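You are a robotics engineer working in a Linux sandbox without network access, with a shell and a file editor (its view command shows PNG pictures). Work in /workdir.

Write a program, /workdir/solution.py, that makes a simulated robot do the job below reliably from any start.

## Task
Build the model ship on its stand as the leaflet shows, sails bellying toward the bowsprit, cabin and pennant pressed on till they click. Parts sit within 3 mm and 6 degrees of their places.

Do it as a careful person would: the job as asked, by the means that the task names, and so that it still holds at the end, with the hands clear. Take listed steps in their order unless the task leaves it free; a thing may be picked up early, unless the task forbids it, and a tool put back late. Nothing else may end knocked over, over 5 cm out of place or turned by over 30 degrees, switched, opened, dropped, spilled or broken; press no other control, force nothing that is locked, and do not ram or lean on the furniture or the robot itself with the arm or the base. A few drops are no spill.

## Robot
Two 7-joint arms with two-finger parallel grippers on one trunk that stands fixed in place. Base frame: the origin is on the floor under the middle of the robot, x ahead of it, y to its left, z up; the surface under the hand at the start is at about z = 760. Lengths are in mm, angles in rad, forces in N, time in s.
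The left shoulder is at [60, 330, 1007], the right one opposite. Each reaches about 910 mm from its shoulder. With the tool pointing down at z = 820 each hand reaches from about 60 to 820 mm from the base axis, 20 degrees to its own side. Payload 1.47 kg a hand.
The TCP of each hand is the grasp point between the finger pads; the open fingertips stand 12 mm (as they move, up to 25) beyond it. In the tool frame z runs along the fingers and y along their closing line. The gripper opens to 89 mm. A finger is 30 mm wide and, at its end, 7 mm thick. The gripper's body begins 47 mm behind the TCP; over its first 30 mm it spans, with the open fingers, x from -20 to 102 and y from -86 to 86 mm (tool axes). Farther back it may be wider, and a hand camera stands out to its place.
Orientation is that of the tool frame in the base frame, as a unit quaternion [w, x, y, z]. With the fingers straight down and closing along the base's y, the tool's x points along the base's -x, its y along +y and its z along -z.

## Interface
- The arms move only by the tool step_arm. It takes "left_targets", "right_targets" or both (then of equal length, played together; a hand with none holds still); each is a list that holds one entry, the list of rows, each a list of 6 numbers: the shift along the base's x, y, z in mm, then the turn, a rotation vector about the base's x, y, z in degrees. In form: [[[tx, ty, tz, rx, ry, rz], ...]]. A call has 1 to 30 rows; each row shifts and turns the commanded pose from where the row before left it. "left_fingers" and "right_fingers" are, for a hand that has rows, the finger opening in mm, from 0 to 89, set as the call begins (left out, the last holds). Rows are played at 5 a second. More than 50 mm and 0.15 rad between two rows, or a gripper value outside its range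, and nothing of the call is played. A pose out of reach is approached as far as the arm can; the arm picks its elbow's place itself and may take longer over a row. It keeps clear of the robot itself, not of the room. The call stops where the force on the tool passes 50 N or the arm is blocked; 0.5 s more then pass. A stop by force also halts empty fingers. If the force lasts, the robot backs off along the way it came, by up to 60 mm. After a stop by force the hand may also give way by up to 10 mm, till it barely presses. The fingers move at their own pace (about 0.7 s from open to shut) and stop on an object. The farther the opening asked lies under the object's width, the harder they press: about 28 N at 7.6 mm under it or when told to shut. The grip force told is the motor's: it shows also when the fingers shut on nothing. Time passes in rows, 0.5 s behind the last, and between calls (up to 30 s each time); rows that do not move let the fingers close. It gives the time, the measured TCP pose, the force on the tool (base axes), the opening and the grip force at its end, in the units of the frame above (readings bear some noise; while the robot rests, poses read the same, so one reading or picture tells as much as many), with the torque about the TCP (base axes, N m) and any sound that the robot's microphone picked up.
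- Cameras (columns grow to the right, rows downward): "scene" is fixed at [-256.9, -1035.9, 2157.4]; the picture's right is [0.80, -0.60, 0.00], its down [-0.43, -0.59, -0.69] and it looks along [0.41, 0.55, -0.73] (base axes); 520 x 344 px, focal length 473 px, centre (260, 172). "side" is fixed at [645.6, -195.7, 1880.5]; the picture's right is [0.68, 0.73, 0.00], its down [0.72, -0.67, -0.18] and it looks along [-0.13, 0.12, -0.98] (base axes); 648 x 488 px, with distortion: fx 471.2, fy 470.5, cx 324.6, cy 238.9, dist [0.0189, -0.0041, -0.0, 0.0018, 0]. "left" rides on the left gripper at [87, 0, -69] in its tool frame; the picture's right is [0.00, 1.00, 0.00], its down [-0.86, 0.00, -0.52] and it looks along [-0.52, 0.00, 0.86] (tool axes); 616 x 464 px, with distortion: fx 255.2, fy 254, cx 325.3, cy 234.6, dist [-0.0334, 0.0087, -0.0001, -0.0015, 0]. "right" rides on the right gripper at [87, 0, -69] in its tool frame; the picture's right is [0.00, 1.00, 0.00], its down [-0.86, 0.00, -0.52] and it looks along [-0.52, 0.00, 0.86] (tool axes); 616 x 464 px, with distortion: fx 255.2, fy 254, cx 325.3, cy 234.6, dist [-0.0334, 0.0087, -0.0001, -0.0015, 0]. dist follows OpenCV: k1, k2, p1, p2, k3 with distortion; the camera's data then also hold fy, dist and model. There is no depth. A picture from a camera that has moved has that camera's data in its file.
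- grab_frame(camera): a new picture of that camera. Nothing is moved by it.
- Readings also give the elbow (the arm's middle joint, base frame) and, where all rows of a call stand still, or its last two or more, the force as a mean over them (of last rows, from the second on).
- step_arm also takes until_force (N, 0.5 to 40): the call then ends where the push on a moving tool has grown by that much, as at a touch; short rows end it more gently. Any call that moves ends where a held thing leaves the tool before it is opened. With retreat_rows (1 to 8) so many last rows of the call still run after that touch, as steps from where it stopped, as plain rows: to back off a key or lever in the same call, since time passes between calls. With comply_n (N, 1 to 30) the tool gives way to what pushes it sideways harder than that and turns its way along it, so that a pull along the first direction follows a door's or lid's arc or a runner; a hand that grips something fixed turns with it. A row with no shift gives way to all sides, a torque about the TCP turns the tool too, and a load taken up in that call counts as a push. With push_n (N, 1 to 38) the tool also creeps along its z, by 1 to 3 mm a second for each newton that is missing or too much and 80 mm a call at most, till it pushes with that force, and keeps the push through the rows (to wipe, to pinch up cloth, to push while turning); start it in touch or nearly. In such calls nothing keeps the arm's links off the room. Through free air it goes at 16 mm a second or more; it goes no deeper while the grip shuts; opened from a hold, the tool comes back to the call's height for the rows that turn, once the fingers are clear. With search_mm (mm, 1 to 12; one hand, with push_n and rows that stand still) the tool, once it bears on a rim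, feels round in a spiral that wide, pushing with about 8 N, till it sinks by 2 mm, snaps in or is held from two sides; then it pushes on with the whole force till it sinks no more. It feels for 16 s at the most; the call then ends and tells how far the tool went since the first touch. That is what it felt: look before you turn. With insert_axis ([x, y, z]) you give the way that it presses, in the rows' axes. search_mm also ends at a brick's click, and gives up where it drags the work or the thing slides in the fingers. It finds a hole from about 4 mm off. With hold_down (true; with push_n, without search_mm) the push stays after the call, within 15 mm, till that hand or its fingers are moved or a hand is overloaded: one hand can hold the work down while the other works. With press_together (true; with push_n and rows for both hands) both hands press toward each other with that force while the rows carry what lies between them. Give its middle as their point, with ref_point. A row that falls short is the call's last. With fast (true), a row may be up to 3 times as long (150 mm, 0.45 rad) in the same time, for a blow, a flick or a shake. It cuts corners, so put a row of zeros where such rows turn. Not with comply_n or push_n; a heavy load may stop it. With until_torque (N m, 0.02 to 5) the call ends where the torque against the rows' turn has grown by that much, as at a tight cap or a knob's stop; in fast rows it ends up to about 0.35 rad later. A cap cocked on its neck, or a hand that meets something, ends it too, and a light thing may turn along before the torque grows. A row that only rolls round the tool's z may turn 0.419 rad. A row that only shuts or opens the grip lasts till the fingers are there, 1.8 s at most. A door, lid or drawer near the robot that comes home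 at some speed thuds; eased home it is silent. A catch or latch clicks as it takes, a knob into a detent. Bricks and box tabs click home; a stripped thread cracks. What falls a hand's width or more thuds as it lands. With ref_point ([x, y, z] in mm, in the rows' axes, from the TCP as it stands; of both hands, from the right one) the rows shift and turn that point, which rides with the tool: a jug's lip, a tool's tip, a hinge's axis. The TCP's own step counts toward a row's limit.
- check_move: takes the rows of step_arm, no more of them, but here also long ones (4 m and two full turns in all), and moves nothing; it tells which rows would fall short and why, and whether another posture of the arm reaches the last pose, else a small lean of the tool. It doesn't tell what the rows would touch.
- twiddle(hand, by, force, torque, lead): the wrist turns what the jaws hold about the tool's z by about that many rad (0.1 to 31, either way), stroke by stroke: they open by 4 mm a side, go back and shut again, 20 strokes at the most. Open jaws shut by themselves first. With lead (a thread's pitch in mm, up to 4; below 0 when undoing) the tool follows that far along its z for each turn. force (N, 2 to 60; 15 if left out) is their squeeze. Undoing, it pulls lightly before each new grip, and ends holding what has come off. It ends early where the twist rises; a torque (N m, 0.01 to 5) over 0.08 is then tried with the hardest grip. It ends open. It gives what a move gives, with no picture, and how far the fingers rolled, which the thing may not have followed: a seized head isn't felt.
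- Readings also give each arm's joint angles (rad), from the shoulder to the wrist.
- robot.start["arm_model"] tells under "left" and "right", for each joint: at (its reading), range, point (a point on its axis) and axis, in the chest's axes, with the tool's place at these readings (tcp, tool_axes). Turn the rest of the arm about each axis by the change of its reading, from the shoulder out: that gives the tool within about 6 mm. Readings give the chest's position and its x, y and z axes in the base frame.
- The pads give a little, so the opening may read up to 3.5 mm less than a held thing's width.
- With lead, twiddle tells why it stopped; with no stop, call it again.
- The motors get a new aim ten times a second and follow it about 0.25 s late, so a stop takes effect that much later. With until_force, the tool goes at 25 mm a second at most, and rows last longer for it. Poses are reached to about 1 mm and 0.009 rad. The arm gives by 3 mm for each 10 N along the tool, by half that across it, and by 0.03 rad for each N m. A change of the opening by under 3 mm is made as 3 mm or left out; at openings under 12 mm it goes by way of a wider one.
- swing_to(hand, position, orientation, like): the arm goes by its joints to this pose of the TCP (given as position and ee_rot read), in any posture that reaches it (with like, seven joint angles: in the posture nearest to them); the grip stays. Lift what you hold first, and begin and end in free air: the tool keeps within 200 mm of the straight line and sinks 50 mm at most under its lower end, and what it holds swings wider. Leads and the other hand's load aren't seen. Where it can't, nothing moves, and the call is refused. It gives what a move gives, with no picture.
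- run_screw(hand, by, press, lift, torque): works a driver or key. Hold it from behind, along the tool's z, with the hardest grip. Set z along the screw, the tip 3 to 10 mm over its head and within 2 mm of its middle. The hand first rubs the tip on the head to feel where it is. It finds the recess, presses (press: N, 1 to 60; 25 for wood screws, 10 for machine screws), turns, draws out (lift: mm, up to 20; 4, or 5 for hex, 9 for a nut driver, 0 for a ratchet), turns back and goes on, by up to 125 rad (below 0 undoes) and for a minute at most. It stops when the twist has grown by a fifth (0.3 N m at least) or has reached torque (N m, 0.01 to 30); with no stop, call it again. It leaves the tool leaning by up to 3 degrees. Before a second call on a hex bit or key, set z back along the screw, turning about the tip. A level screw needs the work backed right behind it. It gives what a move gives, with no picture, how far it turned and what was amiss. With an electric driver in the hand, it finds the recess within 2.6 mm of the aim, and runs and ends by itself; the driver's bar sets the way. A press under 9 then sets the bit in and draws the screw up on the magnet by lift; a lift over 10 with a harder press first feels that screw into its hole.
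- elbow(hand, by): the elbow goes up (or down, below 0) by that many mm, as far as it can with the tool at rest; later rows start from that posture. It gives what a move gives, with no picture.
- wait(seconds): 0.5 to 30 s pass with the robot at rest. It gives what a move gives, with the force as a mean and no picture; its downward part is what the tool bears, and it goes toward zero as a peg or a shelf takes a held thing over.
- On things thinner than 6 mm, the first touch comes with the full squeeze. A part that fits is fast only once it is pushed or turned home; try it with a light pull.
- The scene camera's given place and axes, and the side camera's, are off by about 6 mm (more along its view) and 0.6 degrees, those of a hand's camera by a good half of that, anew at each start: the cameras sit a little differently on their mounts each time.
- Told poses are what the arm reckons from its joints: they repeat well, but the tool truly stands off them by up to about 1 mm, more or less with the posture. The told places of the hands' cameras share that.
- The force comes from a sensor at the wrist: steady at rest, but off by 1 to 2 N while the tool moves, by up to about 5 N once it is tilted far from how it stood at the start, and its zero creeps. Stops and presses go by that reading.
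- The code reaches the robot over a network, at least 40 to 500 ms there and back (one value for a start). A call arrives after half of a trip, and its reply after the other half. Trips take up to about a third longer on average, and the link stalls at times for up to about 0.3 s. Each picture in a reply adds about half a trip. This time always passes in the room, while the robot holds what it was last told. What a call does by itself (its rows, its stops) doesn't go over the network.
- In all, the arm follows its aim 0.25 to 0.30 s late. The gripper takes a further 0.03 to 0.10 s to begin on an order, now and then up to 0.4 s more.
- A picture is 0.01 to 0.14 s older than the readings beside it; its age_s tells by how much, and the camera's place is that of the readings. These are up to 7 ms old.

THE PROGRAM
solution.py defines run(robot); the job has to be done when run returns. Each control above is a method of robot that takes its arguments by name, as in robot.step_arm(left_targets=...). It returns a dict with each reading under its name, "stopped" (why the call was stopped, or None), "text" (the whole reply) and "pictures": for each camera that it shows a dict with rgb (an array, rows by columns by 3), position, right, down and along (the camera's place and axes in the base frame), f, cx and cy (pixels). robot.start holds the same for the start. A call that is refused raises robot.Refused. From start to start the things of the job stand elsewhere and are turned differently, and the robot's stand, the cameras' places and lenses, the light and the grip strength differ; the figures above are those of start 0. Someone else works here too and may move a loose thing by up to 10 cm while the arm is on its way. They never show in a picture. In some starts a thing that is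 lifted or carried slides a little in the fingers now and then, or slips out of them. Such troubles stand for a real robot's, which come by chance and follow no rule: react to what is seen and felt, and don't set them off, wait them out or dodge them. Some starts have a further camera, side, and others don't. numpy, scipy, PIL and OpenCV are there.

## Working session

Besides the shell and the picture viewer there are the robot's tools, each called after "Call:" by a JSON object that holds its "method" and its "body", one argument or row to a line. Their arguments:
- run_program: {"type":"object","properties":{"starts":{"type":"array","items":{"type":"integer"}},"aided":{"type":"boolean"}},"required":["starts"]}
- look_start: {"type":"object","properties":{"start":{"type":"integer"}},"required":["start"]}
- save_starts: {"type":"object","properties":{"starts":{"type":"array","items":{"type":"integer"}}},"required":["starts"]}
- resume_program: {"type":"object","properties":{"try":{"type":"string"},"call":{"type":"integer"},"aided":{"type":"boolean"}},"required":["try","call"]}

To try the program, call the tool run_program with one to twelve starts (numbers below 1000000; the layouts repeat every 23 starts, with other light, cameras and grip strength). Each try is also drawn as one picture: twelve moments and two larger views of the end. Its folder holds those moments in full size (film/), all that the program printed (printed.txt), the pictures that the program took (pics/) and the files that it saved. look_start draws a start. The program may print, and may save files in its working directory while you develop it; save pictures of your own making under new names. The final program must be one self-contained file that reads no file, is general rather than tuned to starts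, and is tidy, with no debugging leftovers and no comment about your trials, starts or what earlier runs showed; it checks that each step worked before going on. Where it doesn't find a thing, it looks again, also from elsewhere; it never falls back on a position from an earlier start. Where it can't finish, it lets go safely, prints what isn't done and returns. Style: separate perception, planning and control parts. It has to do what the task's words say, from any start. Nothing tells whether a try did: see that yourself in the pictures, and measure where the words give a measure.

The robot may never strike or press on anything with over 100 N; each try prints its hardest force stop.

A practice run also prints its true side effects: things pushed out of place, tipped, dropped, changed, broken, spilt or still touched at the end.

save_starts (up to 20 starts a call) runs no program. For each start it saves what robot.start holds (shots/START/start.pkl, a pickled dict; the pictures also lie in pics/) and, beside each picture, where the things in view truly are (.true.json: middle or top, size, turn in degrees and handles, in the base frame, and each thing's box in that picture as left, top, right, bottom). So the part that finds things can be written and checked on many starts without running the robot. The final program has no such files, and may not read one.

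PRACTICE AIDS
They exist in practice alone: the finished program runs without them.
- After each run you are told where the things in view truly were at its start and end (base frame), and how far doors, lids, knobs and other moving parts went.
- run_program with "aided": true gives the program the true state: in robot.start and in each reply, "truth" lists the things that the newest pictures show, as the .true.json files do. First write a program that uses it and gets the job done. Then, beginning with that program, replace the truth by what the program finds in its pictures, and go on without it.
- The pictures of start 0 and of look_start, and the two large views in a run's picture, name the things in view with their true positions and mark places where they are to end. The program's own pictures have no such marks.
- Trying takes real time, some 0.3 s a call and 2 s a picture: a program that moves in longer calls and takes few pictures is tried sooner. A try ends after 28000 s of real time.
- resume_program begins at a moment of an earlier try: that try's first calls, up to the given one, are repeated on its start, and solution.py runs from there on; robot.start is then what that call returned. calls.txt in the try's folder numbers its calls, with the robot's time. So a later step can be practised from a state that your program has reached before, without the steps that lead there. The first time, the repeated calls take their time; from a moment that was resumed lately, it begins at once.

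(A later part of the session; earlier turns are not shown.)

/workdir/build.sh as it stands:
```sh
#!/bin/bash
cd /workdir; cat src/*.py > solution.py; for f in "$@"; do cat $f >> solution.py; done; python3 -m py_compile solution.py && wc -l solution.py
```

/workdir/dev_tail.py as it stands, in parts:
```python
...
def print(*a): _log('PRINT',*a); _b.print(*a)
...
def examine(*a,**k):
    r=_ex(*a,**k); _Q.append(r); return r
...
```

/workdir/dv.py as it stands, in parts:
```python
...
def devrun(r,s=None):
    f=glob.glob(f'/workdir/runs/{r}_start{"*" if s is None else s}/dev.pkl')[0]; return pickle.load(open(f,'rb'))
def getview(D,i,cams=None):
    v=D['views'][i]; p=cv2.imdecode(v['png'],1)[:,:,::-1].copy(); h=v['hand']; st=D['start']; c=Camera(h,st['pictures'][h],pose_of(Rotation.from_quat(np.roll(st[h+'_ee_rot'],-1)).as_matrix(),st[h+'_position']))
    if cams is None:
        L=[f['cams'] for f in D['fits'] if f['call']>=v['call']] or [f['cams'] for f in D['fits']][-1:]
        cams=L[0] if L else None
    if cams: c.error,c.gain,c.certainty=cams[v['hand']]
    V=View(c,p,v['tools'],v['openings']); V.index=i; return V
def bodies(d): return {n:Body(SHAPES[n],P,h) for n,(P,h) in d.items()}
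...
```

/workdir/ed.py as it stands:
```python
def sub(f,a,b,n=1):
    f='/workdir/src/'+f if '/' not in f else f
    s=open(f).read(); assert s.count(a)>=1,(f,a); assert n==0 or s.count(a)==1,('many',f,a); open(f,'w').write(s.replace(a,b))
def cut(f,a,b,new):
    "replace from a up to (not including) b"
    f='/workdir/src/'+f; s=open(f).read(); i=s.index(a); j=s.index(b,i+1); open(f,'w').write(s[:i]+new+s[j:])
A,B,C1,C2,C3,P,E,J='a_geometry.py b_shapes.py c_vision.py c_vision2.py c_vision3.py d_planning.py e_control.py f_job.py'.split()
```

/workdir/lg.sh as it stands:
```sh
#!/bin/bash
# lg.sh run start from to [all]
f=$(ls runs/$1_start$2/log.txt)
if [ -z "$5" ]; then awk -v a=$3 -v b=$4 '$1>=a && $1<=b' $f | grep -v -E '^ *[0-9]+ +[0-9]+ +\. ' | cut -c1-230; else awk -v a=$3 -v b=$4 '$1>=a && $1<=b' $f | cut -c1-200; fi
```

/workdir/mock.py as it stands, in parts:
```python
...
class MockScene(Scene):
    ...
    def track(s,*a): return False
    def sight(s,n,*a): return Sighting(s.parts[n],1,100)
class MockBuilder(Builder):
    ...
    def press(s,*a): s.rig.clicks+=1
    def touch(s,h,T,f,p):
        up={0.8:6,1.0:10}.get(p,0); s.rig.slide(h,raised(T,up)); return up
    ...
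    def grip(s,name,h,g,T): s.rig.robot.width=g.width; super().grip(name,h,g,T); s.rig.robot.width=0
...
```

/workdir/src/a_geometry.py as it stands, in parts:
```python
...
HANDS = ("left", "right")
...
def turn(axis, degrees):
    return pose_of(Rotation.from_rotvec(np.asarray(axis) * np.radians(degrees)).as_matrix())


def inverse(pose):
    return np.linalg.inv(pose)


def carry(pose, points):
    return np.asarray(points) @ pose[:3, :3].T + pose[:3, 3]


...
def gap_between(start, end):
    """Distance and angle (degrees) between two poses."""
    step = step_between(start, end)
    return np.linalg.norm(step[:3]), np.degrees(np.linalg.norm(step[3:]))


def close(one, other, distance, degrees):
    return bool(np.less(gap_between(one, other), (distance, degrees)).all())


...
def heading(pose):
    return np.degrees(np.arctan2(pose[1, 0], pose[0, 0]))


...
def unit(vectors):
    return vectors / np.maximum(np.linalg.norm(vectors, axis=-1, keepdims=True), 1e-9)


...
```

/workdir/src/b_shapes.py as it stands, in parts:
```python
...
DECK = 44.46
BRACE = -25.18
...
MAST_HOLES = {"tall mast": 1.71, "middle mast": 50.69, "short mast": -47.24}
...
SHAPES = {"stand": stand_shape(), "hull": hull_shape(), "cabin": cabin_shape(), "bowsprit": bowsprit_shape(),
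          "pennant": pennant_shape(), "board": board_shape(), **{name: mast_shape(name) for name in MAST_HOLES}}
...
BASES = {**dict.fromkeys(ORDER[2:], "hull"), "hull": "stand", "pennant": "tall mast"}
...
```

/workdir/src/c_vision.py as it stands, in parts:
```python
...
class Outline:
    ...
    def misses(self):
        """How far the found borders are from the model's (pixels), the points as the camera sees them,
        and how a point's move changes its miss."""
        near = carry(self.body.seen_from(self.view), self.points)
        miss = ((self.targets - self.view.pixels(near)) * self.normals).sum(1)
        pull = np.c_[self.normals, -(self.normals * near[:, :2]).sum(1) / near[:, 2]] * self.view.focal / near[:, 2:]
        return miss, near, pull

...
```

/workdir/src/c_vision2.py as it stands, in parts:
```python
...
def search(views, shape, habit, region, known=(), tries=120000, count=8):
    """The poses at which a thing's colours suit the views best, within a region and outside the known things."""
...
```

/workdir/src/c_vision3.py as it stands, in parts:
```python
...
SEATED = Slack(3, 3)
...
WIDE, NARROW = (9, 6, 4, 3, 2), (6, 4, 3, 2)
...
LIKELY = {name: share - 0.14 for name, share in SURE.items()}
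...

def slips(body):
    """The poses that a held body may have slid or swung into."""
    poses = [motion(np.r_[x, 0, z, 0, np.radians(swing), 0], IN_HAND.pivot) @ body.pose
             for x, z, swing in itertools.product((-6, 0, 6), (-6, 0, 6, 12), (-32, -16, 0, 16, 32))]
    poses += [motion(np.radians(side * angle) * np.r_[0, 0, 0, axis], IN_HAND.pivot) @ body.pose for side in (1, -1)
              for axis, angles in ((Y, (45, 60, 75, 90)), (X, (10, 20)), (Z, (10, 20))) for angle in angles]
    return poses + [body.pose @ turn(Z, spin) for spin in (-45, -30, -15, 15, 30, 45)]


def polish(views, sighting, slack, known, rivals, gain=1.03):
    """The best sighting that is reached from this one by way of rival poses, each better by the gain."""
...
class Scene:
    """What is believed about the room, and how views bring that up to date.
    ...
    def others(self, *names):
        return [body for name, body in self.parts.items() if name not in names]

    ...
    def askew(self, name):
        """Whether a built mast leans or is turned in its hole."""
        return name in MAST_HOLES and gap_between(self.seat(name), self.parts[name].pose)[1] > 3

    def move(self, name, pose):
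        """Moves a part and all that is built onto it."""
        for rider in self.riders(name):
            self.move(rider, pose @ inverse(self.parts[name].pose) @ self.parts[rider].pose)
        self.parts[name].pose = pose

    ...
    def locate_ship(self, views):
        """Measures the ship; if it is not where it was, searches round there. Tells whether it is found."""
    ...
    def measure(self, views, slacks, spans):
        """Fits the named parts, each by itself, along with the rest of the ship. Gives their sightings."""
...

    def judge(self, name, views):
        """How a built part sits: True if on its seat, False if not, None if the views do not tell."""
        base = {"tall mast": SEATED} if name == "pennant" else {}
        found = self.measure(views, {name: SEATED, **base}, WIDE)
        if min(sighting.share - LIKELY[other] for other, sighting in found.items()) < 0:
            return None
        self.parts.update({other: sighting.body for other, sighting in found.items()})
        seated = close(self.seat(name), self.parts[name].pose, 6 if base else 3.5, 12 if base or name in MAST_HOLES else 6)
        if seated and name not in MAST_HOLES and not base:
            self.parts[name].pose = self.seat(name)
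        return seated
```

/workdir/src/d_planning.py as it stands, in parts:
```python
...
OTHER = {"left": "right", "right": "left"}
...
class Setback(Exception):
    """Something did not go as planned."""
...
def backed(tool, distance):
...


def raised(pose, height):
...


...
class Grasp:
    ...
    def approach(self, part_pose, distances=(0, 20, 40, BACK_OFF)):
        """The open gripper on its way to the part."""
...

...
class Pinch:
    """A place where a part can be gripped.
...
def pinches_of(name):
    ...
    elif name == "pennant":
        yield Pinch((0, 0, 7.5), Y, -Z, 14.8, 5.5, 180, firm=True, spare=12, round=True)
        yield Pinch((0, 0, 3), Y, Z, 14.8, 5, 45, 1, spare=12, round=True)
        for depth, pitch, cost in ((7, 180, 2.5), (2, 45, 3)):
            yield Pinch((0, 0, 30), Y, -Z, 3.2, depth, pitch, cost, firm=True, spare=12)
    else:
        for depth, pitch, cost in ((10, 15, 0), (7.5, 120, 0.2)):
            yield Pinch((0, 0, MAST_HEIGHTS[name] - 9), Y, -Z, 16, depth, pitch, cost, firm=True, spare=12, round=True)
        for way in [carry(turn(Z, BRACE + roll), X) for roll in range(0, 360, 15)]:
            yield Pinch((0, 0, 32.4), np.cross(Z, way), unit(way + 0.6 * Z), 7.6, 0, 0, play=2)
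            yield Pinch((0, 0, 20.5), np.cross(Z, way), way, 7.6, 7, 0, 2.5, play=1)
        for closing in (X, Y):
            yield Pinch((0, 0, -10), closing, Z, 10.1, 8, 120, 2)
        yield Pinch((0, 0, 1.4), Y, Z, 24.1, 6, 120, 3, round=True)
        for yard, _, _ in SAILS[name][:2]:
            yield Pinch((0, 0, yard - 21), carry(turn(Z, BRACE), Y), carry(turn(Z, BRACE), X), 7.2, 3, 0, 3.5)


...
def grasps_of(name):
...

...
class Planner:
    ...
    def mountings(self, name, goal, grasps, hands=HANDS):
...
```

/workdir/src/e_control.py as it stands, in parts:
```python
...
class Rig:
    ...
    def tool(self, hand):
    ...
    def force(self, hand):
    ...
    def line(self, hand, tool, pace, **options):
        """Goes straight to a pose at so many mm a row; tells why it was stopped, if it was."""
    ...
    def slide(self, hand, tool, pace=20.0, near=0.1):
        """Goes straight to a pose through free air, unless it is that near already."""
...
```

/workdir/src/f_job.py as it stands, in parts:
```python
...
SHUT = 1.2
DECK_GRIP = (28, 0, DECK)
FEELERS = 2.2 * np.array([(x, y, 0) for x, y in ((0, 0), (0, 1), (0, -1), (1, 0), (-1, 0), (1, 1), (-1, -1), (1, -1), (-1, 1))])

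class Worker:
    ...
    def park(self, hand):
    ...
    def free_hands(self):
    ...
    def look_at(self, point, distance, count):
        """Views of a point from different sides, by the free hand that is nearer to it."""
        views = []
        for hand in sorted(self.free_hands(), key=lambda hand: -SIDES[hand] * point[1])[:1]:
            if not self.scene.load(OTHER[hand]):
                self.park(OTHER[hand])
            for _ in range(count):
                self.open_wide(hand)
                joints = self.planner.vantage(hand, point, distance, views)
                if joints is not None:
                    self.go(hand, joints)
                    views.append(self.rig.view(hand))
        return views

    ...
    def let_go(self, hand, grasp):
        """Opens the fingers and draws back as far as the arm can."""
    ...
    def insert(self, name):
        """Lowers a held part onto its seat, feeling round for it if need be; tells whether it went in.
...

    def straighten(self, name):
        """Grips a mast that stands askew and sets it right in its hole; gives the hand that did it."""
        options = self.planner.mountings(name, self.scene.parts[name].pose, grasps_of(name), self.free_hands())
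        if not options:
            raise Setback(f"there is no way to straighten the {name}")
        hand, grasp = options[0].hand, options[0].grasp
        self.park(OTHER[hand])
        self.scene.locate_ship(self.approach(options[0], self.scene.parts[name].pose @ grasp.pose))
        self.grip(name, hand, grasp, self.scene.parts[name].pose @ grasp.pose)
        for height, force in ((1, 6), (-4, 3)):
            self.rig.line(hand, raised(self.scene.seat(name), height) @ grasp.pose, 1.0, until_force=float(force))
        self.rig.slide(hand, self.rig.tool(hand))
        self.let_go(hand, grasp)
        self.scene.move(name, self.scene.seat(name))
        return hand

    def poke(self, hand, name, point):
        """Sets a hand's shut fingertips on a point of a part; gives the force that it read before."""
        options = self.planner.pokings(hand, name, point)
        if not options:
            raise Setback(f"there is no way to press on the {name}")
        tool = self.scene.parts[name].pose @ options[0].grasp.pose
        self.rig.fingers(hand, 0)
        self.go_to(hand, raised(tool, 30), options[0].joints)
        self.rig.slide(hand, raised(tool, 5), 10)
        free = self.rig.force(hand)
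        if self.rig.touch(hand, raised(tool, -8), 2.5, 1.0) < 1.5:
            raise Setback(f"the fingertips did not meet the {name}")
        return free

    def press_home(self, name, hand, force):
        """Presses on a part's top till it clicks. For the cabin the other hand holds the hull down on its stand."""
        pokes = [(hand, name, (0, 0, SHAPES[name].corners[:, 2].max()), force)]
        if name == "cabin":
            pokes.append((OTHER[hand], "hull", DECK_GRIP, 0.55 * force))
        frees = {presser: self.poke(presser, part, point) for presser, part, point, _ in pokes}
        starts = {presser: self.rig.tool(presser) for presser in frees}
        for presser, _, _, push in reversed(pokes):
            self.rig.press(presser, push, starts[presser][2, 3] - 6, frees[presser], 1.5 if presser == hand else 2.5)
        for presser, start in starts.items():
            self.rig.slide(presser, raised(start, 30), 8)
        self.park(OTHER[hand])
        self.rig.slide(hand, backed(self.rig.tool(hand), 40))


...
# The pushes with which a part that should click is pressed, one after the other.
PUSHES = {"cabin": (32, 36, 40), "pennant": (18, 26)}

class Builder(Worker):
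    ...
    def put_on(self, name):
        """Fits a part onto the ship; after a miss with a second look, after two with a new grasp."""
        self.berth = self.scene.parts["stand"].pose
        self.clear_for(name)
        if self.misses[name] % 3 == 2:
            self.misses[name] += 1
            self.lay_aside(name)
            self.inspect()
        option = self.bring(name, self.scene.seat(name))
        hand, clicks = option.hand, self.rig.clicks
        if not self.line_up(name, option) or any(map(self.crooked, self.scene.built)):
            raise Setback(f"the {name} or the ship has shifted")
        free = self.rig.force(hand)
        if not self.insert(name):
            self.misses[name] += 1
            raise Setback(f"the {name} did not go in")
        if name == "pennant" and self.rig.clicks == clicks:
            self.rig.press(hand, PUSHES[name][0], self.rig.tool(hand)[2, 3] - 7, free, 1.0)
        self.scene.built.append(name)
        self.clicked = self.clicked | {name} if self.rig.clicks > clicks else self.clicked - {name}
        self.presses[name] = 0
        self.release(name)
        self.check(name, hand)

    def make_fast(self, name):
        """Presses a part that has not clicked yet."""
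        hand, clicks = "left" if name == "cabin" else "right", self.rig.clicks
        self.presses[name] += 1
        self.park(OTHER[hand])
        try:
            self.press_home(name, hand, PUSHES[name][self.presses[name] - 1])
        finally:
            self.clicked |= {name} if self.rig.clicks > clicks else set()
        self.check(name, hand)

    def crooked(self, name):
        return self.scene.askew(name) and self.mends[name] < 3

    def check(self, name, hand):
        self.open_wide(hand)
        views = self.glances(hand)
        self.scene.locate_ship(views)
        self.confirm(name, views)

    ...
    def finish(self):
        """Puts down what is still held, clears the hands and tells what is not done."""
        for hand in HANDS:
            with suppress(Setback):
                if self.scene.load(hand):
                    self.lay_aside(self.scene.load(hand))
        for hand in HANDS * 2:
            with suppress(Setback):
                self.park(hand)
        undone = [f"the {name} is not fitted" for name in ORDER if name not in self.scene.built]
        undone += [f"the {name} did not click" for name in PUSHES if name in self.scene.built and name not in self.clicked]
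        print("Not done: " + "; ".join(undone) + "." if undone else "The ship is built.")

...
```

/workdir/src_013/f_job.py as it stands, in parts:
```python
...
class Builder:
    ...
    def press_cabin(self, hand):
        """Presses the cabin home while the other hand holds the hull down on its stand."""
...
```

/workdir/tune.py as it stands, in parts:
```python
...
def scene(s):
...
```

View /workdir/v/a.png

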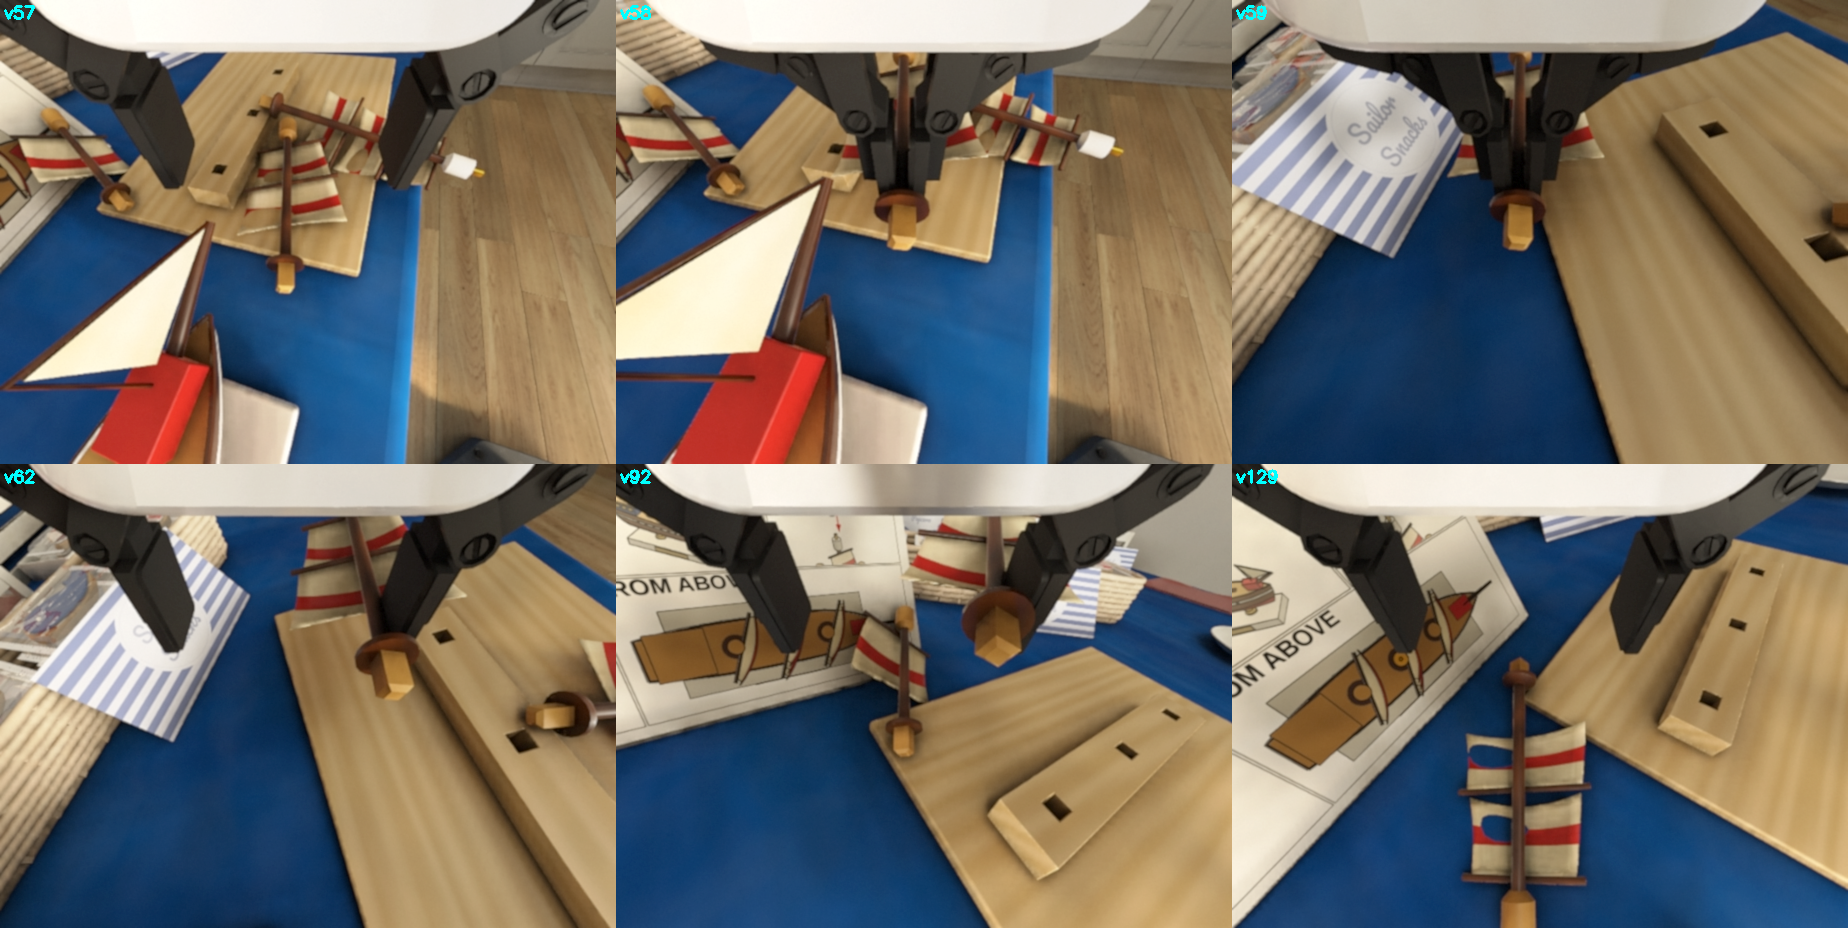

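```bash
cd /workdir && export OMP_NUM_THREADS=1 OPENBLAS_NUM_THREADS=1
cat > e9.py <<'E'
from ed import *
sub(P,'''        for way in [carry(turn(Z, BRACE + roll), X) for roll in range(0, 360, 15)]:
            yield Pinch((0, 0, 32.4), np.cross(Z, way), unit(way + 0.6 * Z), 7.6, 0, 0, play=2)
            yield Pinch((0, 0, 20.5), np.cross(Z, way), way, 7.6, 7, 0, 2.5, play=1)
''','''        # Fingers that come square to the shaft's foot would jam between collar and sail, so these come aslant.
        for way in [carry(turn(Z, BRACE + roll), X) for roll in range(-30, 31, 15)]:
            yield Pinch((0, 0, 32.4), np.cross(Z, way), unit(way + 0.6 * Z), 7.6, 0, 0, play=2)
''')
sub(C3,'''    return poses + [body.pose @ turn(Z, spin) for spin in (-45, -30, -15, 15, 30, 45)]
''','''    return poses + spins(body)
''')
sub(C3,'''def slips(body):''','''def spins(body):
    """The poses that a round body may have spun into."""
    return [body.pose @ turn(Z, side * angle) for side in (1, -1) for angle in (12, 24, 36, 50, 70, 95, 130, 165)]


def slips(body):''')
cut(C3,"    def judge(","ZZZZ" if 0 else "        return seated",'''    def judge(self, name, views):
        """How a built part sits: True if on its seat, False if not, None if the views do not tell.

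        The pennant is measured along with its mast, and counts as on its seat however it is spun.
        """
        slacks, known, spun = {name: SEATED}, self.others(name), name == "pennant"
        if spun:
            slacks["tall mast"] = SEATED
            self.parts[name] = polish(views, examine(views, self.parts[name], SEATED, known), SEATED, known, spins, 1.06).body
        found = self.measure(views, slacks, WIDE)
        if min(sighting.share - LIKELY[other] for other, sighting in found.items()) < 0:
            return None
        self.parts.update({other: sighting.body for other, sighting in found.items()})
        pose = self.parts[name].pose
        seat = self.seat(name) @ turn(Z, spun * heading(inverse(self.seat(name)) @ pose))
        seated = close(seat, pose, 6 if spun else 3.5, 12 if spun or name in MAST_HOLES else 6)
        if seated and name not in MAST_HOLES:
            self.parts[name].pose = seat
''')
sub(C3,'''        """Whether a built mast leans or is turned in its hole."""
        return name in MAST_HOLES and gap_between(self.seat(name), self.parts[name].pose)[1] > 3
''','''        """By how many degrees a built part leans or is turned in its place."""
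        return gap_between(self.seat(name), self.parts[name].pose)[1] if name in BASES else 0
''')
cut(J,"    def straighten(","    def poke(",'''    def straighten(self, name, push=0):
        """Grips a part that sits loosely in its place and sets it right. With a push it then presses till there
        is a click. Gives the hand that did it."""
        options = self.planner.mountings(name, self.scene.parts[name].pose, grasps_of(name), self.free_hands())
        if not options:
            raise Setback(f"there is no way to get at the {name}")
        hand, grasp = options[0].hand, options[0].grasp
        if not self.planner.parked(OTHER[hand]):
            self.park(OTHER[hand])
        views = self.approach(options[0], self.scene.parts[name].pose @ grasp.pose)
        self.scene.locate_ship(views)
        self.scene.judge(name, views)
        self.grip(name, hand, grasp, self.scene.parts[name].pose @ grasp.pose)
        seated, free = self.scene.seat(name) @ grasp.pose, self.rig.force(hand)
        self.rig.line(hand, raised(seated, 1), 1.0, until_force=6.0)
        if push:
            self.rig.press(hand, push, seated[2, 3] - 7, free, 1.0)
        else:
            self.rig.touch(hand, raised(seated, -4), 3, 1.0)
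        self.rig.slide(hand, self.rig.tool(hand))
        self.let_go(hand, grasp)
        self.scene.move(name, self.scene.seat(name))
        return hand

''')
sub(J,'''        if not self.planner.parked(OTHER[hand]):
            self.park(OTHER[hand])
''','''        self.park(OTHER[hand])
''')
cut(J,"    def press_home(","\n\n# =====",'''    def press_cabin(self, force):
        """Presses on the cabin's roof till it clicks, while the right hand holds the hull down on its stand.
        Gives the hand that pressed."""
        self.park("right")
        frees = {"left": self.poke("left", "cabin", ROOF), "right": self.poke("right", "hull", DECK_GRIP)}
        starts = {hand: self.rig.tool(hand) for hand in HANDS}
        for hand, push, stride in (("right", 0.55 * force, 2.5), ("left", force, 1.5)):
            self.rig.press(hand, push, starts[hand][2, 3] - 6, frees[hand], stride)
        for hand in ("left", "right"):
            self.rig.slide(hand, raised(starts[hand], 30), 8)
        self.park("right")
        self.rig.slide("left", backed(self.rig.tool("left"), 40))
        return "left"
''')
sub(J,"DECK_GRIP = (28, 0, DECK)\n",'DECK_GRIP, ROOF = (28, 0, DECK), (0, 0, SHAPES["cabin"].corners[:, 2].max())\n')
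sub(J,'"pennant": (18, 26)}','"pennant": (18, 24, 30)}')
sub(J,'''        free = self.rig.force(hand)
        if not self.insert(name):
            self.misses[name] += 1
            raise Setback(f"the {name} did not go in")
        if name == "pennant" and self.rig.clicks == clicks:
            self.rig.press(hand, PUSHES[name][0], self.rig.tool(hand)[2, 3] - 7, free, 1.0)
''','''        if not self.insert(name):
            self.misses[name] += 1
            raise Setback(f"the {name} did not go in")
''')
cut(J,"    def make_fast(","    def check(",'''    def make_fast(self, name):
        """Presses a part that has not clicked yet. The pennant cannot be turned later, so it is set right first."""
        push, clicks = PUSHES[name][self.presses[name]], self.rig.clicks
        self.presses[name] += 1
        try:
            hand = self.press_cabin(push) if name == "cabin" else self.straighten(name, push)
        finally:
            self.clicked |= {name} if self.rig.clicks > clicks else set()
        self.check(name, hand)

    def crooked(self, name):
        """Whether a built part is a mast that is to be straightened."""
        return name in MAST_HOLES and self.scene.askew(name) > 3 and self.mends[name] < 3

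''')
sub(J,'''        print("Not done: "''','''        undone += [f"the {name} sits askew" for name in self.scene.built if self.scene.askew(name) > 6]
        print("Not done: "''')
E
python3 e9.py; ./build.sh dev_tail.py; sed -i "s/def sight(s,n,\*a)/def askew(s,n): return 0\n    def sight(s,n,*a)/" mock.py; cat > t46.py <<'E'
from dv import *
import glob,re
from multiprocessing import Pool
def one(f):
    r,s=re.search(r'(\d+)_start(\d+)',f).groups(); D=devrun(r,s); out=[]
    for k,F in enumerate(D['fits']):
        if F['kind']=='measure' and F['names'][0]=='pennant' and 'pennant' in F['built']:
            sc=Scene(); sc.parts=bodies(F['before']); sc.built=list(F['built']); views=[getview(D,i,F['cams']) for i in F['views']]
            T=[t['pennant cap'] for c,t in D['truth'].items() if c<=F['call'] and 'pennant cap' in t][-1]
            res=[]
            for spin in (0,20,-33):
                sc.parts=bodies(F['before']); sc.parts['pennant'].pose=sc.parts['pennant'].pose@turn(Z,spin)
                v=sc.judge('pennant',views); res.append('%s %.0f'%(v,heading(sc.parts['pennant'].pose)))
            out.append('%s/%s f%d true %s: %s'%(r,s,k,[v for kk,v in T.items() if 'turn' in kk][0],res))
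    return '\n'.join(out)
for o in Pool(2).imap(one,sorted(glob.glob('runs/015*/dev.pkl')+glob.glob('runs/019*/dev.pkl')+glob.glob('runs/020*/dev.pkl'))): print(o) if o else 0
E
python3 t46.py
```

```text
2632 solution.pymultiprocessing.pool.RemoteTraceback: 
"""
Traceback (most recent call last):
  File "/workdir/t46.py", line 14, in one
    out.append('%s/%s f%d true %s: %s'%(r,s,k,[v for kk,v in T.items() if 'turn' in kk][0],res))
                                              ~~~~~~~~~~~~~~~~~~~~~~~~~~~~~~~~~~~~~~~~~^^^
IndexError: list index out of range
"""

The above exception was the direct cause of the following exception:

Traceback (most recent call last):
  File "/workdir/t46.py", line 16, in <module>
    for o in Pool(2).imap(one,sorted(glob.glob('runs/015*/dev.pkl')+glob.glob('runs/019*/dev.pkl')+glob.glob('runs/020*/dev.pkl'))): print(o) if o else 0
             ~~~~~~~~~~~~^^^^^^^^^^^^^^^^^^^^^^^^^^^^^^^^^^^^^^^^^^^^^^^^^^^^^^^^^^^^^^^^^^^^^^^^^^^^^^^^^^^^^^^^^^^^^^^^^^^^^^^^^^
IndexError: list index out of range
```

```bash
cd /workdir && export OMP_NUM_THREADS=1 OPENBLAS_NUM_THREADS=1; sed -i "s/\[v for kk,v in T.items() if 'turn' in kk\]\[0\]/[v for kk,v in T.items() if kk not in('name','box','size')][1]/" t46.py; python3 t46.py
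```

```text
015/0 f97 true -89.0: ['True -91', 'True -91', 'True -91']
015/0 f105 true -89.0: ['True -90', 'True -91', 'True -90']
015/1 f93 true -91.0: ['True -91', 'True -91', 'True -91']
015/1 f101 true -91.0: ['True -91', 'True -92', 'True -93']
015/2 f88 true -91.0: ['True -91', 'True -91', 'True -91']
015/2 f96 true -91.0: ['True -90', 'True -91', 'True -90']
015/3 f89 true -90.0: ['True -90', 'True -90', 'True -90']
015/3 f97 true -90.0: ['True -88', 'True -71', 'True -86']
015/4 f97 true 115.0: ['None 62', 'None 82', 'None 75']
015/4 f99 true 115.0: ['None -22', 'None -21', 'None -30']
019/4 f34 true -92.0: ['True -90', 'True -92', 'True -90']
019/4 f45 true -92.0: ['True -91', 'True -91', 'True -91']
020/27 f100 true -92.0: ['True -91', 'True -91', 'True -91']
020/27 f109 true -92.0: ['True -92', 'True -93', 'True -90']
020/29 f100 true -89.0: ['True -89', 'True -89', 'True -89']
020/29 f108 true -89.0: ['True -88', 'True -89', 'True -88']
020/30 f88 true -91.0: ['True -90', 'True -91', 'True -90']
020/30 f97 true -91.0: ['True -90', 'True -95', 'True -99']
020/36 f101 true -115.0: ['True -115', 'True -115', 'True -115']
020/36 f109 true -115.0: ['True -115', 'True -116', 'True -121']
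020/39 f97 true -90.0: ['True -89', 'True -90', 'True -89']
020/39 f107 true -90.0: ['True -89', 'True -89', 'True -89']
```

```bash
cd /workdir && export OMP_NUM_THREADS=1 OPENBLAS_NUM_THREADS=1; nohup python3 mock.py > v/mock8.txt 2>&1 &
cd /workdir; ./lg.sh 020 27 0 700 | grep -B12 -A6 'has shifted' | grep -v review_mast | cut -c1-200 | head -24; ./lg.sh 020 39 0 700 all | grep -B9 -A1 'RAISED' | cut -c1-170 | head -12;  for s in 29 36; do ./lg.sh 020 $s 0 800 | grep -B3 -A22 'RAISED stopped' | grep -v -E 'review_mast|RECOVER|PRINT' | cut -c1-170 | head -24; done
```

```text
215   396  FIT35 measure v[41,42,43]  q0.38/305 cabin [ 0.7 -0.1  0.8 -0.7 -0.2  0.7] stand [ 0.1  0.1 -0.1  0.1 -0.1  0. ] 
215   396  JUDGE cabin True off seat [ 0.   0.8  0.7  0.1 -0.8  0.7]
215   396 PUT_ON bowsprit
215   396  fetching bowsprit 6s
215   396  TAKE bowsprit <left w18 at[11.  0. 29.] z[ 0.  0. -1.] y[0. 1. 0.] c1.8>
229   426   FIT36 sight v[44,45,46]  q0 0.59 best 0.59/309 n28 bowsprit [ 0.7 -0.1 -0.9  0.   0.1 -0.2] 
236   440   FIT37 track v[47] True q0 0.10 best 0.58/126 n184 bowsprit [ 1.2 -1.4  0.2  0.5 14.9  1.1] 2s
236   440  LINE_UP bowsprit <left w18 at[ 4.  0. 31.] z[ 0.3  0.  -1. ] y[-0.  1.  0.] c1.7>
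237   444   path left 4s
250   463   FIT38 track v[50] True q0 0.47 best 0.63/126 n16 bowsprit [ -2.1   0.1   0.5  -0.3 -10.7  -0.8] 
250   463   FIT39 locate_ship v[48,49,50] True q0 0.62 best 0.62/1114 n1 stand [-1.7 -0.8 -0.7  0.   0.3  0. ] 
250   463   FIT40 measure v[48,49,50]  q0.62/384 bowsprit [-0.   0.  -0.4  0.1 -2.   0. ] stand [-0.  -0.   0.1  0.1  0.  -0. ] 
250   463  RAISED the bowsprit or the ship has shifted ['put_on']
250   463 PRINT Setback: the bowsprit or the ship has shifted.
250   463 RECOVER
251   466 PUT_ON bowsprit
251   466  LINE_UP bowsprit <left w18 at[ 9. -0. 30.] z[ 0.1  0.  -1. ] y[-0.  1.  0.] c1.8>
261   475   FIT41 track v[53] False q0 0.53 best 0.55/126 n9 bowsprit [ 0.4  0.   0.3 -0.   0.3  0. ] 
261   475   FIT42 locate_ship v[51,52,53] True q0 0.70 best 0.70/1278 n1 stand [ 0.5 -0.3 -0.  -0.2 -0.3 -0.1] 
261   475   FIT43 measure v[51,52,53]  q0.51/396 bowsprit [ 1.9 -0.2 -2.8  0.1  2.  -0.3] stand [ 0.1  0.1  0.1  0.1 -0.   0. ] 
508   899   . step_ R [370.3 352.  878.6] F [ 0.2 -0.2  0.2] w 88.7    
511   902   . step_ R [391.4 352.9 845.5] F [-0.1 -0.1  0.1] w 88.7    
513   903   FIT83 sight v[95,96,97]  q0 0.60 best 0.60/168 n28 pennant [ 0.3 -0.1 -0.  -1.6  2.2  0.3] 
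514   906   . step_ R [391.3 352.9 845.6] F [0.1 0.  0.4] w 26.7 {'right_fingers': 26.8}   
515   907   . step_ R [393.9 354.9 847.7] F [-0.2 -0.4  0.6] w 26.7    
516   911   . step_ R [412.4 352.8 811.4] F [-0.1 -0.1  0.2] w 26.7 {'until_force': 4.0}   
517   912   . step_ R [412.4 352.8 811.4] F [ 0.  -0.3  0.5] w 26.7 {'right_fingers': 26.8}   
518   914   . step_ R [364.9 354.1 889.1] F [ 0.1 -0.3 -0.1] w 26.7    
519   916   . step_ R [380.5 352.9 867.6] F [-0.1 -0.4  0.2] w 26.7    
519   916   RAISED the fingers did not get hold of the pennant ['take', 'grip']
519   916 PRINT Setback: the fingers did not get hold of the pennant.
595   992   FIT87 sight v[108,109,110]  q0 0.49 best 0.49/185 n28 pennant [ 0.2  0.6  0.  -0.1  0.  -0.1] 
602  1005   FIT88 track v[111] True q0 0.35 best 0.59/75 n16 pennant [ 0.7 -0.3 -0.1  1.9  0.3 -6.8] 
602  1005  LINE_UP pennant <left w15 at[ 3.  1. 28.] z[ 0.2  0.1 -1. ] y[ 0.4 -0.9  0. ] c1.8>
603  1010   RAISED stopped (left hand): the held thing left the tool; the commanded pose is now the measured one ['line_up', 'go_to', 'go', 'hop', 'swing']
604  1011 FIND pennant
604  1011  LOOK_AT  290 3
615  1026  FIT89 sight v[112,113,114]  q0 0.31 best 0.56/134 n58 pennant ('[549. 205. 777.] h167', 92) 
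615  1026 PUT_ON pennant
615  1026  handover pennant 2s
615  1026  fetching pennant 4s
615  1026  TAKE pennant <left w15 at[-3. 20. -4.] z[ 0.1 -1.   0. ] y[ 1.   0.1 -0. ] c3.8>
627  1046   FIT90 sight v[115,116,117]  q0 0.70 best 0.70/203 n28 pennant [ 0.3 -0.5 -0.2  0.3 -6.3  1.1] 
634  1059   FIT91 track v[118] True q0 0.67 best 0.82/42 n9 pennant [ 0.2 -0.   0.6 -0.5 -0.9 -0.6] 
636  1065  TAKE pennant <right w3 at[ 0.  0. 47.] z[ 0.  0. -1.] y[-0. -1. -0.] c2.5>
649  1082   FIT92 track v[119,120,121] True q0 0.30 best 0.48/153 n9 pennant [-0.4  0.1 -0.9  5.3  0.4 -0.6] 
657  1096   FIT93 track v[122] True q0 0.31 best 0.61/27 n191 pennant [-2.7  0.6  5.4 -0.4  7.2  1.9] 
658  1100  LINE_UP pennant <right w3 at[10. -0. 51.] z[-0.1  0.  -1. ] y[ 0. -1. -0.] c2.5>
669  1113   FIT94 track v[125] False q0 0.57 best 0.57/28 n9 pennant [ 0.1 -0.1 -0.4  0.1 -0.1  0.1] 
669  1113   FIT95 locate_ship v[123,124,125] True q0 0.83 best 0.83/172 n1 stand [-0.4 -0.4 -0.5 -0.1  0.1  0.1] 2s
669  1113   FIT96 measure v[123,124,125]  q0.67/78 q0.82/908 pennant [ 0.2 -0.  -0.4  0.1 -0.6 -0. ] tall mast [-0.5 -0.4  1.4  0.2  0.2  0.1] stand [ 0.1 -0.   0.4 -0.  
672  1118   FIT97 track v[126] False q0 0.51 best 0.51/29 n9 pennant [ 0.5 -0.  -0.6 -0.1  0.2  0. ] 
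672  1118   FIT98 measure v[123,124,126]  q0.59/87 q0.82/896 pennant [ 0.4 -0.  -0.6 -0.  -0.1  0.1] tall mast [ 0.2  0.1 -0.  -0.  -0.1  0. ] stand [ 0.3  0.1 -0.   0.  
672  1118  INSERT pennant
690  1146  RELEASE pennant
264   420   FIT41 track v[52] True q0 0.62 best 0.77/197 n9 bowsprit [-0.   0.2 -0.8  0.5 -0.8  0. ] 
264   420  LINE_UP bowsprit <left w18 at[ 0. -0. 28.] z[ 0. -0. -1.] y[ 0. -1.  0.] c1.0>
265   422   path left 3s
266   426   RAISED stopped (left hand): the held thing left the tool; the commanded pose is now the measured one ['line_up', 'go_to', 'go', 'hop', 'swing']
267   428 FIND bowsprit
267   428  LOOK_AT  290 3
280   444  FIT42 sight v[53,54,55]  q0 0.66 best 0.66/204 n28 bowsprit ('[551. 405. 769.] h103', 0) 
280   444 PUT_ON bowsprit
280   444  cornered [538.  93. 762.] h-91 3s
280   444  TAKE bowsprit <left w18 at[ 1.  0. 28.] z[ 0.  0. -1.] y[0. 1. 0.] c0.9>
293   463   FIT43 sight v[56,57,58]  q0 0.72 best 0.72/333 n28 bowsprit [ 0.3 -0.4  0.4  0.   0.   0.2] 
300   476   FIT44 track v[59] False q0 0.58 best 0.61/113 n16 bowsprit [ 0.8 -0.7 -0.9  0.7  0.6 -0.6] 
300   476  LINE_UP bowsprit <left w18 at[ 1. -0. 27.] z[ 0.  0. -1.] y[0. 1. 0.] c1.0>
300   476   path left 5s
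312   497   FIT45 track v[62] True q0 0.49 best 0.66/111 n9 bowsprit [ 0.6  0.   1.4 -0.2  3.2  0.4] 
312   497   FIT46 locate_ship v[60,61,62] True q0 0.80 best 0.80/1306 n1 stand [ 0.5  1.4 -0.1  0.2  0.2  0.2] 
312   497   FIT47 measure v[60,61,62]  q0.64/339 bowsprit [0.  0.  0.1 0.  0.2 0.1] stand [ 0.1 -0.   0.1 -0.  -0.1 -0. ] 
315   500   FIT48 track v[63] False q0 0.63 best 0.63/111 n9 bowsprit [-0.2  0.   0.1  0.  -0.1 -0. ] 
315   500   FIT49 measure v[60,61,63]  q0.64/334 bowsprit [-0.  0.  0. -0.  0.  0.] stand [ 0.1  0.1 -0.1  0.  -0.  -0.1] 
315   500  INSERT bowsprit
317   507  RELEASE bowsprit
330   520  FIT50 locate_ship v[64,65,66] True q0 0.78 best 0.78/1351 n1 stand [-0.5  0.3  0.2  0.1  0.1  0.4] 
330   520  FIT51 measure v[64,65,66]  q0.76/303 bowsprit [-0.6  0.5  0.5  0.   0.8 -0.2] stand [-0.1 -0.   0.2  0.1  0.   0.1] 
330   520  JUDGE bowsprit True off seat [ 0.1  0.1  0.1 -0.6 -0.1 -0.4]
```

```bash
cd /workdir && sleep 575; cat v/mock8.txt | wc -l
```

```text
8
```

```bash
cd /workdir && sleep 575; cat v/mock8.txt | wc -l
```

```text
15
```

```bash
cd /workdir && sleep 300; sed -E 's/@[-0-9,]+//g; s/st:.{4} //; s/ >:/>/g' v/mock8.txt | cut -c1-260
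```

```text
0 [582. -59.] hu:L0.2/0.1 ca:L1.3/0.2 bo:R1.0/0.8 ta:R3.6w7.2>L0.2/0.2 sh:R4.2w7.2>L0.2/0.2 mi:R0.4w7.6>L0.6/0.6 pe:R2.8/2.7 [OK] 304 calls 118s
1 [578. -79.] ASIDE( pe:R3.9) hu:L0.1/0.1 ca:L0.1/0.2 bo:L1.6/1.6 ta:L2.5w16.0/1.7 sh:R1.4w7.6>L0.2/0.2 mi:R0.7w7.6>L0.7/0.7 pe:R1.1/1.0 [OK] 314 calls 140s
2 [577. -99.] hu:L0.1/0.1 ca:L0.8/0.2 bo:R0.9/0.8 ta:L1.0w7.6>R0.0/0.0 sh:R0.3w7.6>L0.2/0.2 mi:R1.0w7.6>L0.8/0.8 pe:R1.2/1.0 [OK] 307 calls 122s
3 [499.  59.] hu:L0.1/0.0 ca:L2.1/0.8 bo:R1.0/0.9 ta:R0.3w7.6>L0.0/0.0 sh:R1.0w7.6>L0.2/0.2 mi:L0.9w7.6>R0.1/0.1 pe:L1.7/1.0 [OK] 315 calls 123s
4 [598. -18.] hu:L1.3/0.2 ca:L0.1/0.1 bo:L1.8/2.0 ta:R1.4w7.6>L0.2/0.2 sh:R0.9w7.6>L0.2/0.2 mi:R0.3w7.6>L0.6/0.6 pe:L5.3>R3.7/3.7 [OK] 328 calls 152s
5 [582. -68.] hu:L1.2/0.7 ca:L0.1/0.2 bo:L1.6/1.6 ta:R1.4w7.6>L0.2/0.2 sh:R1.1w7.6>L0.2/0.2 mi:R3.6w7.2>L0.6/0.6 pe:L2.7/3.3 [OK] 306 calls 141s
6 [ 567. -100.] hu:L0.1/0.1 ca:L0.6/0.2 bo:R4.2>L1.6/1.6 ta:R0.8w7.6>L0.2/0.2 sh:L0.3w7.6>R0.2/0.2 mi:L1.1w7.6>R0.0/0.0 pe:L2.0/1.8 [OK] 332 calls 185s
7 [568. -93.] hu:L0.0/0.1 ca:L0.5/0.2 bo:R0.9/0.8 ta:L4.0w7.6>R0.0/0.0 sh:R1.1w7.6>L0.2/0.2 mi:R0.3w7.6>L0.7/0.7 pe:R1.3/1.0 [OK] 318 calls 158s
8 [636. -30.] hu:L0.1/0.1 ca:L0.1/0.2 bo:R0.9/0.9 ta:L2.8w7.6>R0.2/0.2 sh:R1.4w7.6>L0.2/0.2 mi:R1.6w7.6>L0.9/0.9 pe:L1.9/1.9 [OK] 312 calls 149s
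9 [574.  23.] hu:L0.1/0.1 ca:L0.1/0.1 bo:L1.2/0.9 ta:R0.4w7.6>L0.1/0.1 sh:L1.2w7.6>R0.5/0.5 mi:R0.5w7.6>L0.1/0.1 pe:L1.0/1.2 [OK] 313 calls 141s
10 [576. -39.] hu:L0.0/0.1 ca:L0.1/0.1 bo:L1.0/1.5 ta:R0.2w7.6>L0.2/0.2 sh:R3.6w7.2>L0.2/0.2 mi:R1.2w7.6>L0.6/0.6 pe:R1.1/1.1 [OK] 306 calls 124s
11 [ 606. -110.] hu:L0.2/0.2 ca:L0.2/0.8 bo:R1.8/1.6 ASIDE( mi:R3.6w7.2) ta:R3.6w7.2>L0.4/0.4 sh:R4.1w7.2>L0.2/0.2 mi:R0.9w7.6>L3.1/3.1 ASIDE( pe:L4.4) pe:L2.9>R3.4/3.4 [OK] 375 calls 225s
12 [545.  55.] hu:L0.0/0.0 ca:L0.1/0.1 bo:L1.2/0.9 ta:R1.4w7.6>L0.0/0.0 sh:L3.2w16.0/0.9 mi:R3.6w7.2>L0.1/0.1 pe:L2.5/1.0 [OK] 289 calls 121s
13 [538.  84.] ASIDE( ta:R2.9w16.0) ASIDE( sh:R1.3w7.6) hu:L0.1/0.0 ca:L0.1/0.1 bo:L1.0/0.9 ta:R0.3w7.6>L0.0/0.0 sh:L2.9w16.0/1.6 mi:R0.1w7.6>L0.0/0.0 pe:L1.1/1.0 [OK] 332 calls 156s
14 [587. -23.] hu:L0.1/0.1 ca:L0.1/0.1 bo:L0.8/1.4 ta:R0.4w7.6>L0.2/0.2 sh:R6.4w10.1>L0.2/0.2 mi:R0.5w7.6>L0.6/0.6 pe:L2.1/1.7 [OK] 300 calls 128s
15 [629. -64.] hu:L0.1/0.1 ca:L0.1/0.2 bo:R1.3/0.8 ta:R6.1w24.1>L0.2/0.2 sh:R6.2w24.1>L0.2/0.2 mi:L0.5w7.6>R0.0/0.0 pe:R2.0/1.7 [OK] 304 calls 132s
16 [585.  57.] hu:L0.1/0.0 ca:L0.2/0.1 bo:R1.6/0.9 ta:R0.3w7.6>L0.0/0.0 sh:L2.6w7.6>R1.0/1.0 mi:R0.7w7.6>L0.1/0.1 pe:R6.4/6.2 [OK] 313 calls 117s
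17 [561. -59.] ASIDE( pe:L3.1) hu:L0.1/0.1 ca:L0.1/0.2 bo:L0.8/1.8 ta:R3.0w16.0/1.7 sh:L2.0w16.0/0.9 mi:L2.2w7.6>R0.0/0.0 pe:L3.2>R2.5/2.5 [OK] 322 calls 152s
18 [666. -10.] hu:L0.1/0.2 ca:L0.1/0.2 bo:L3.3/3.3 ta:L2.1w7.6>R0.2/0.2 sh:R1.5w7.6>L0.2/0.2 mi:R4.3w7.2>L1.9/1.9 pe:L1.9/3.1 [OK] 315 calls 112s
19 [638.  58.] hu:L0.1/0.0 ca:L0.1/0.1 bo:L1.4/1.5 ta:R3.6w7.2>L0.2/0.2 sh:R1.5w7.6>L0.2/0.2 mi:L0.6w7.6>R0.2/0.2 pe:L1.9/1.9 [OK] 306 calls 84s
```

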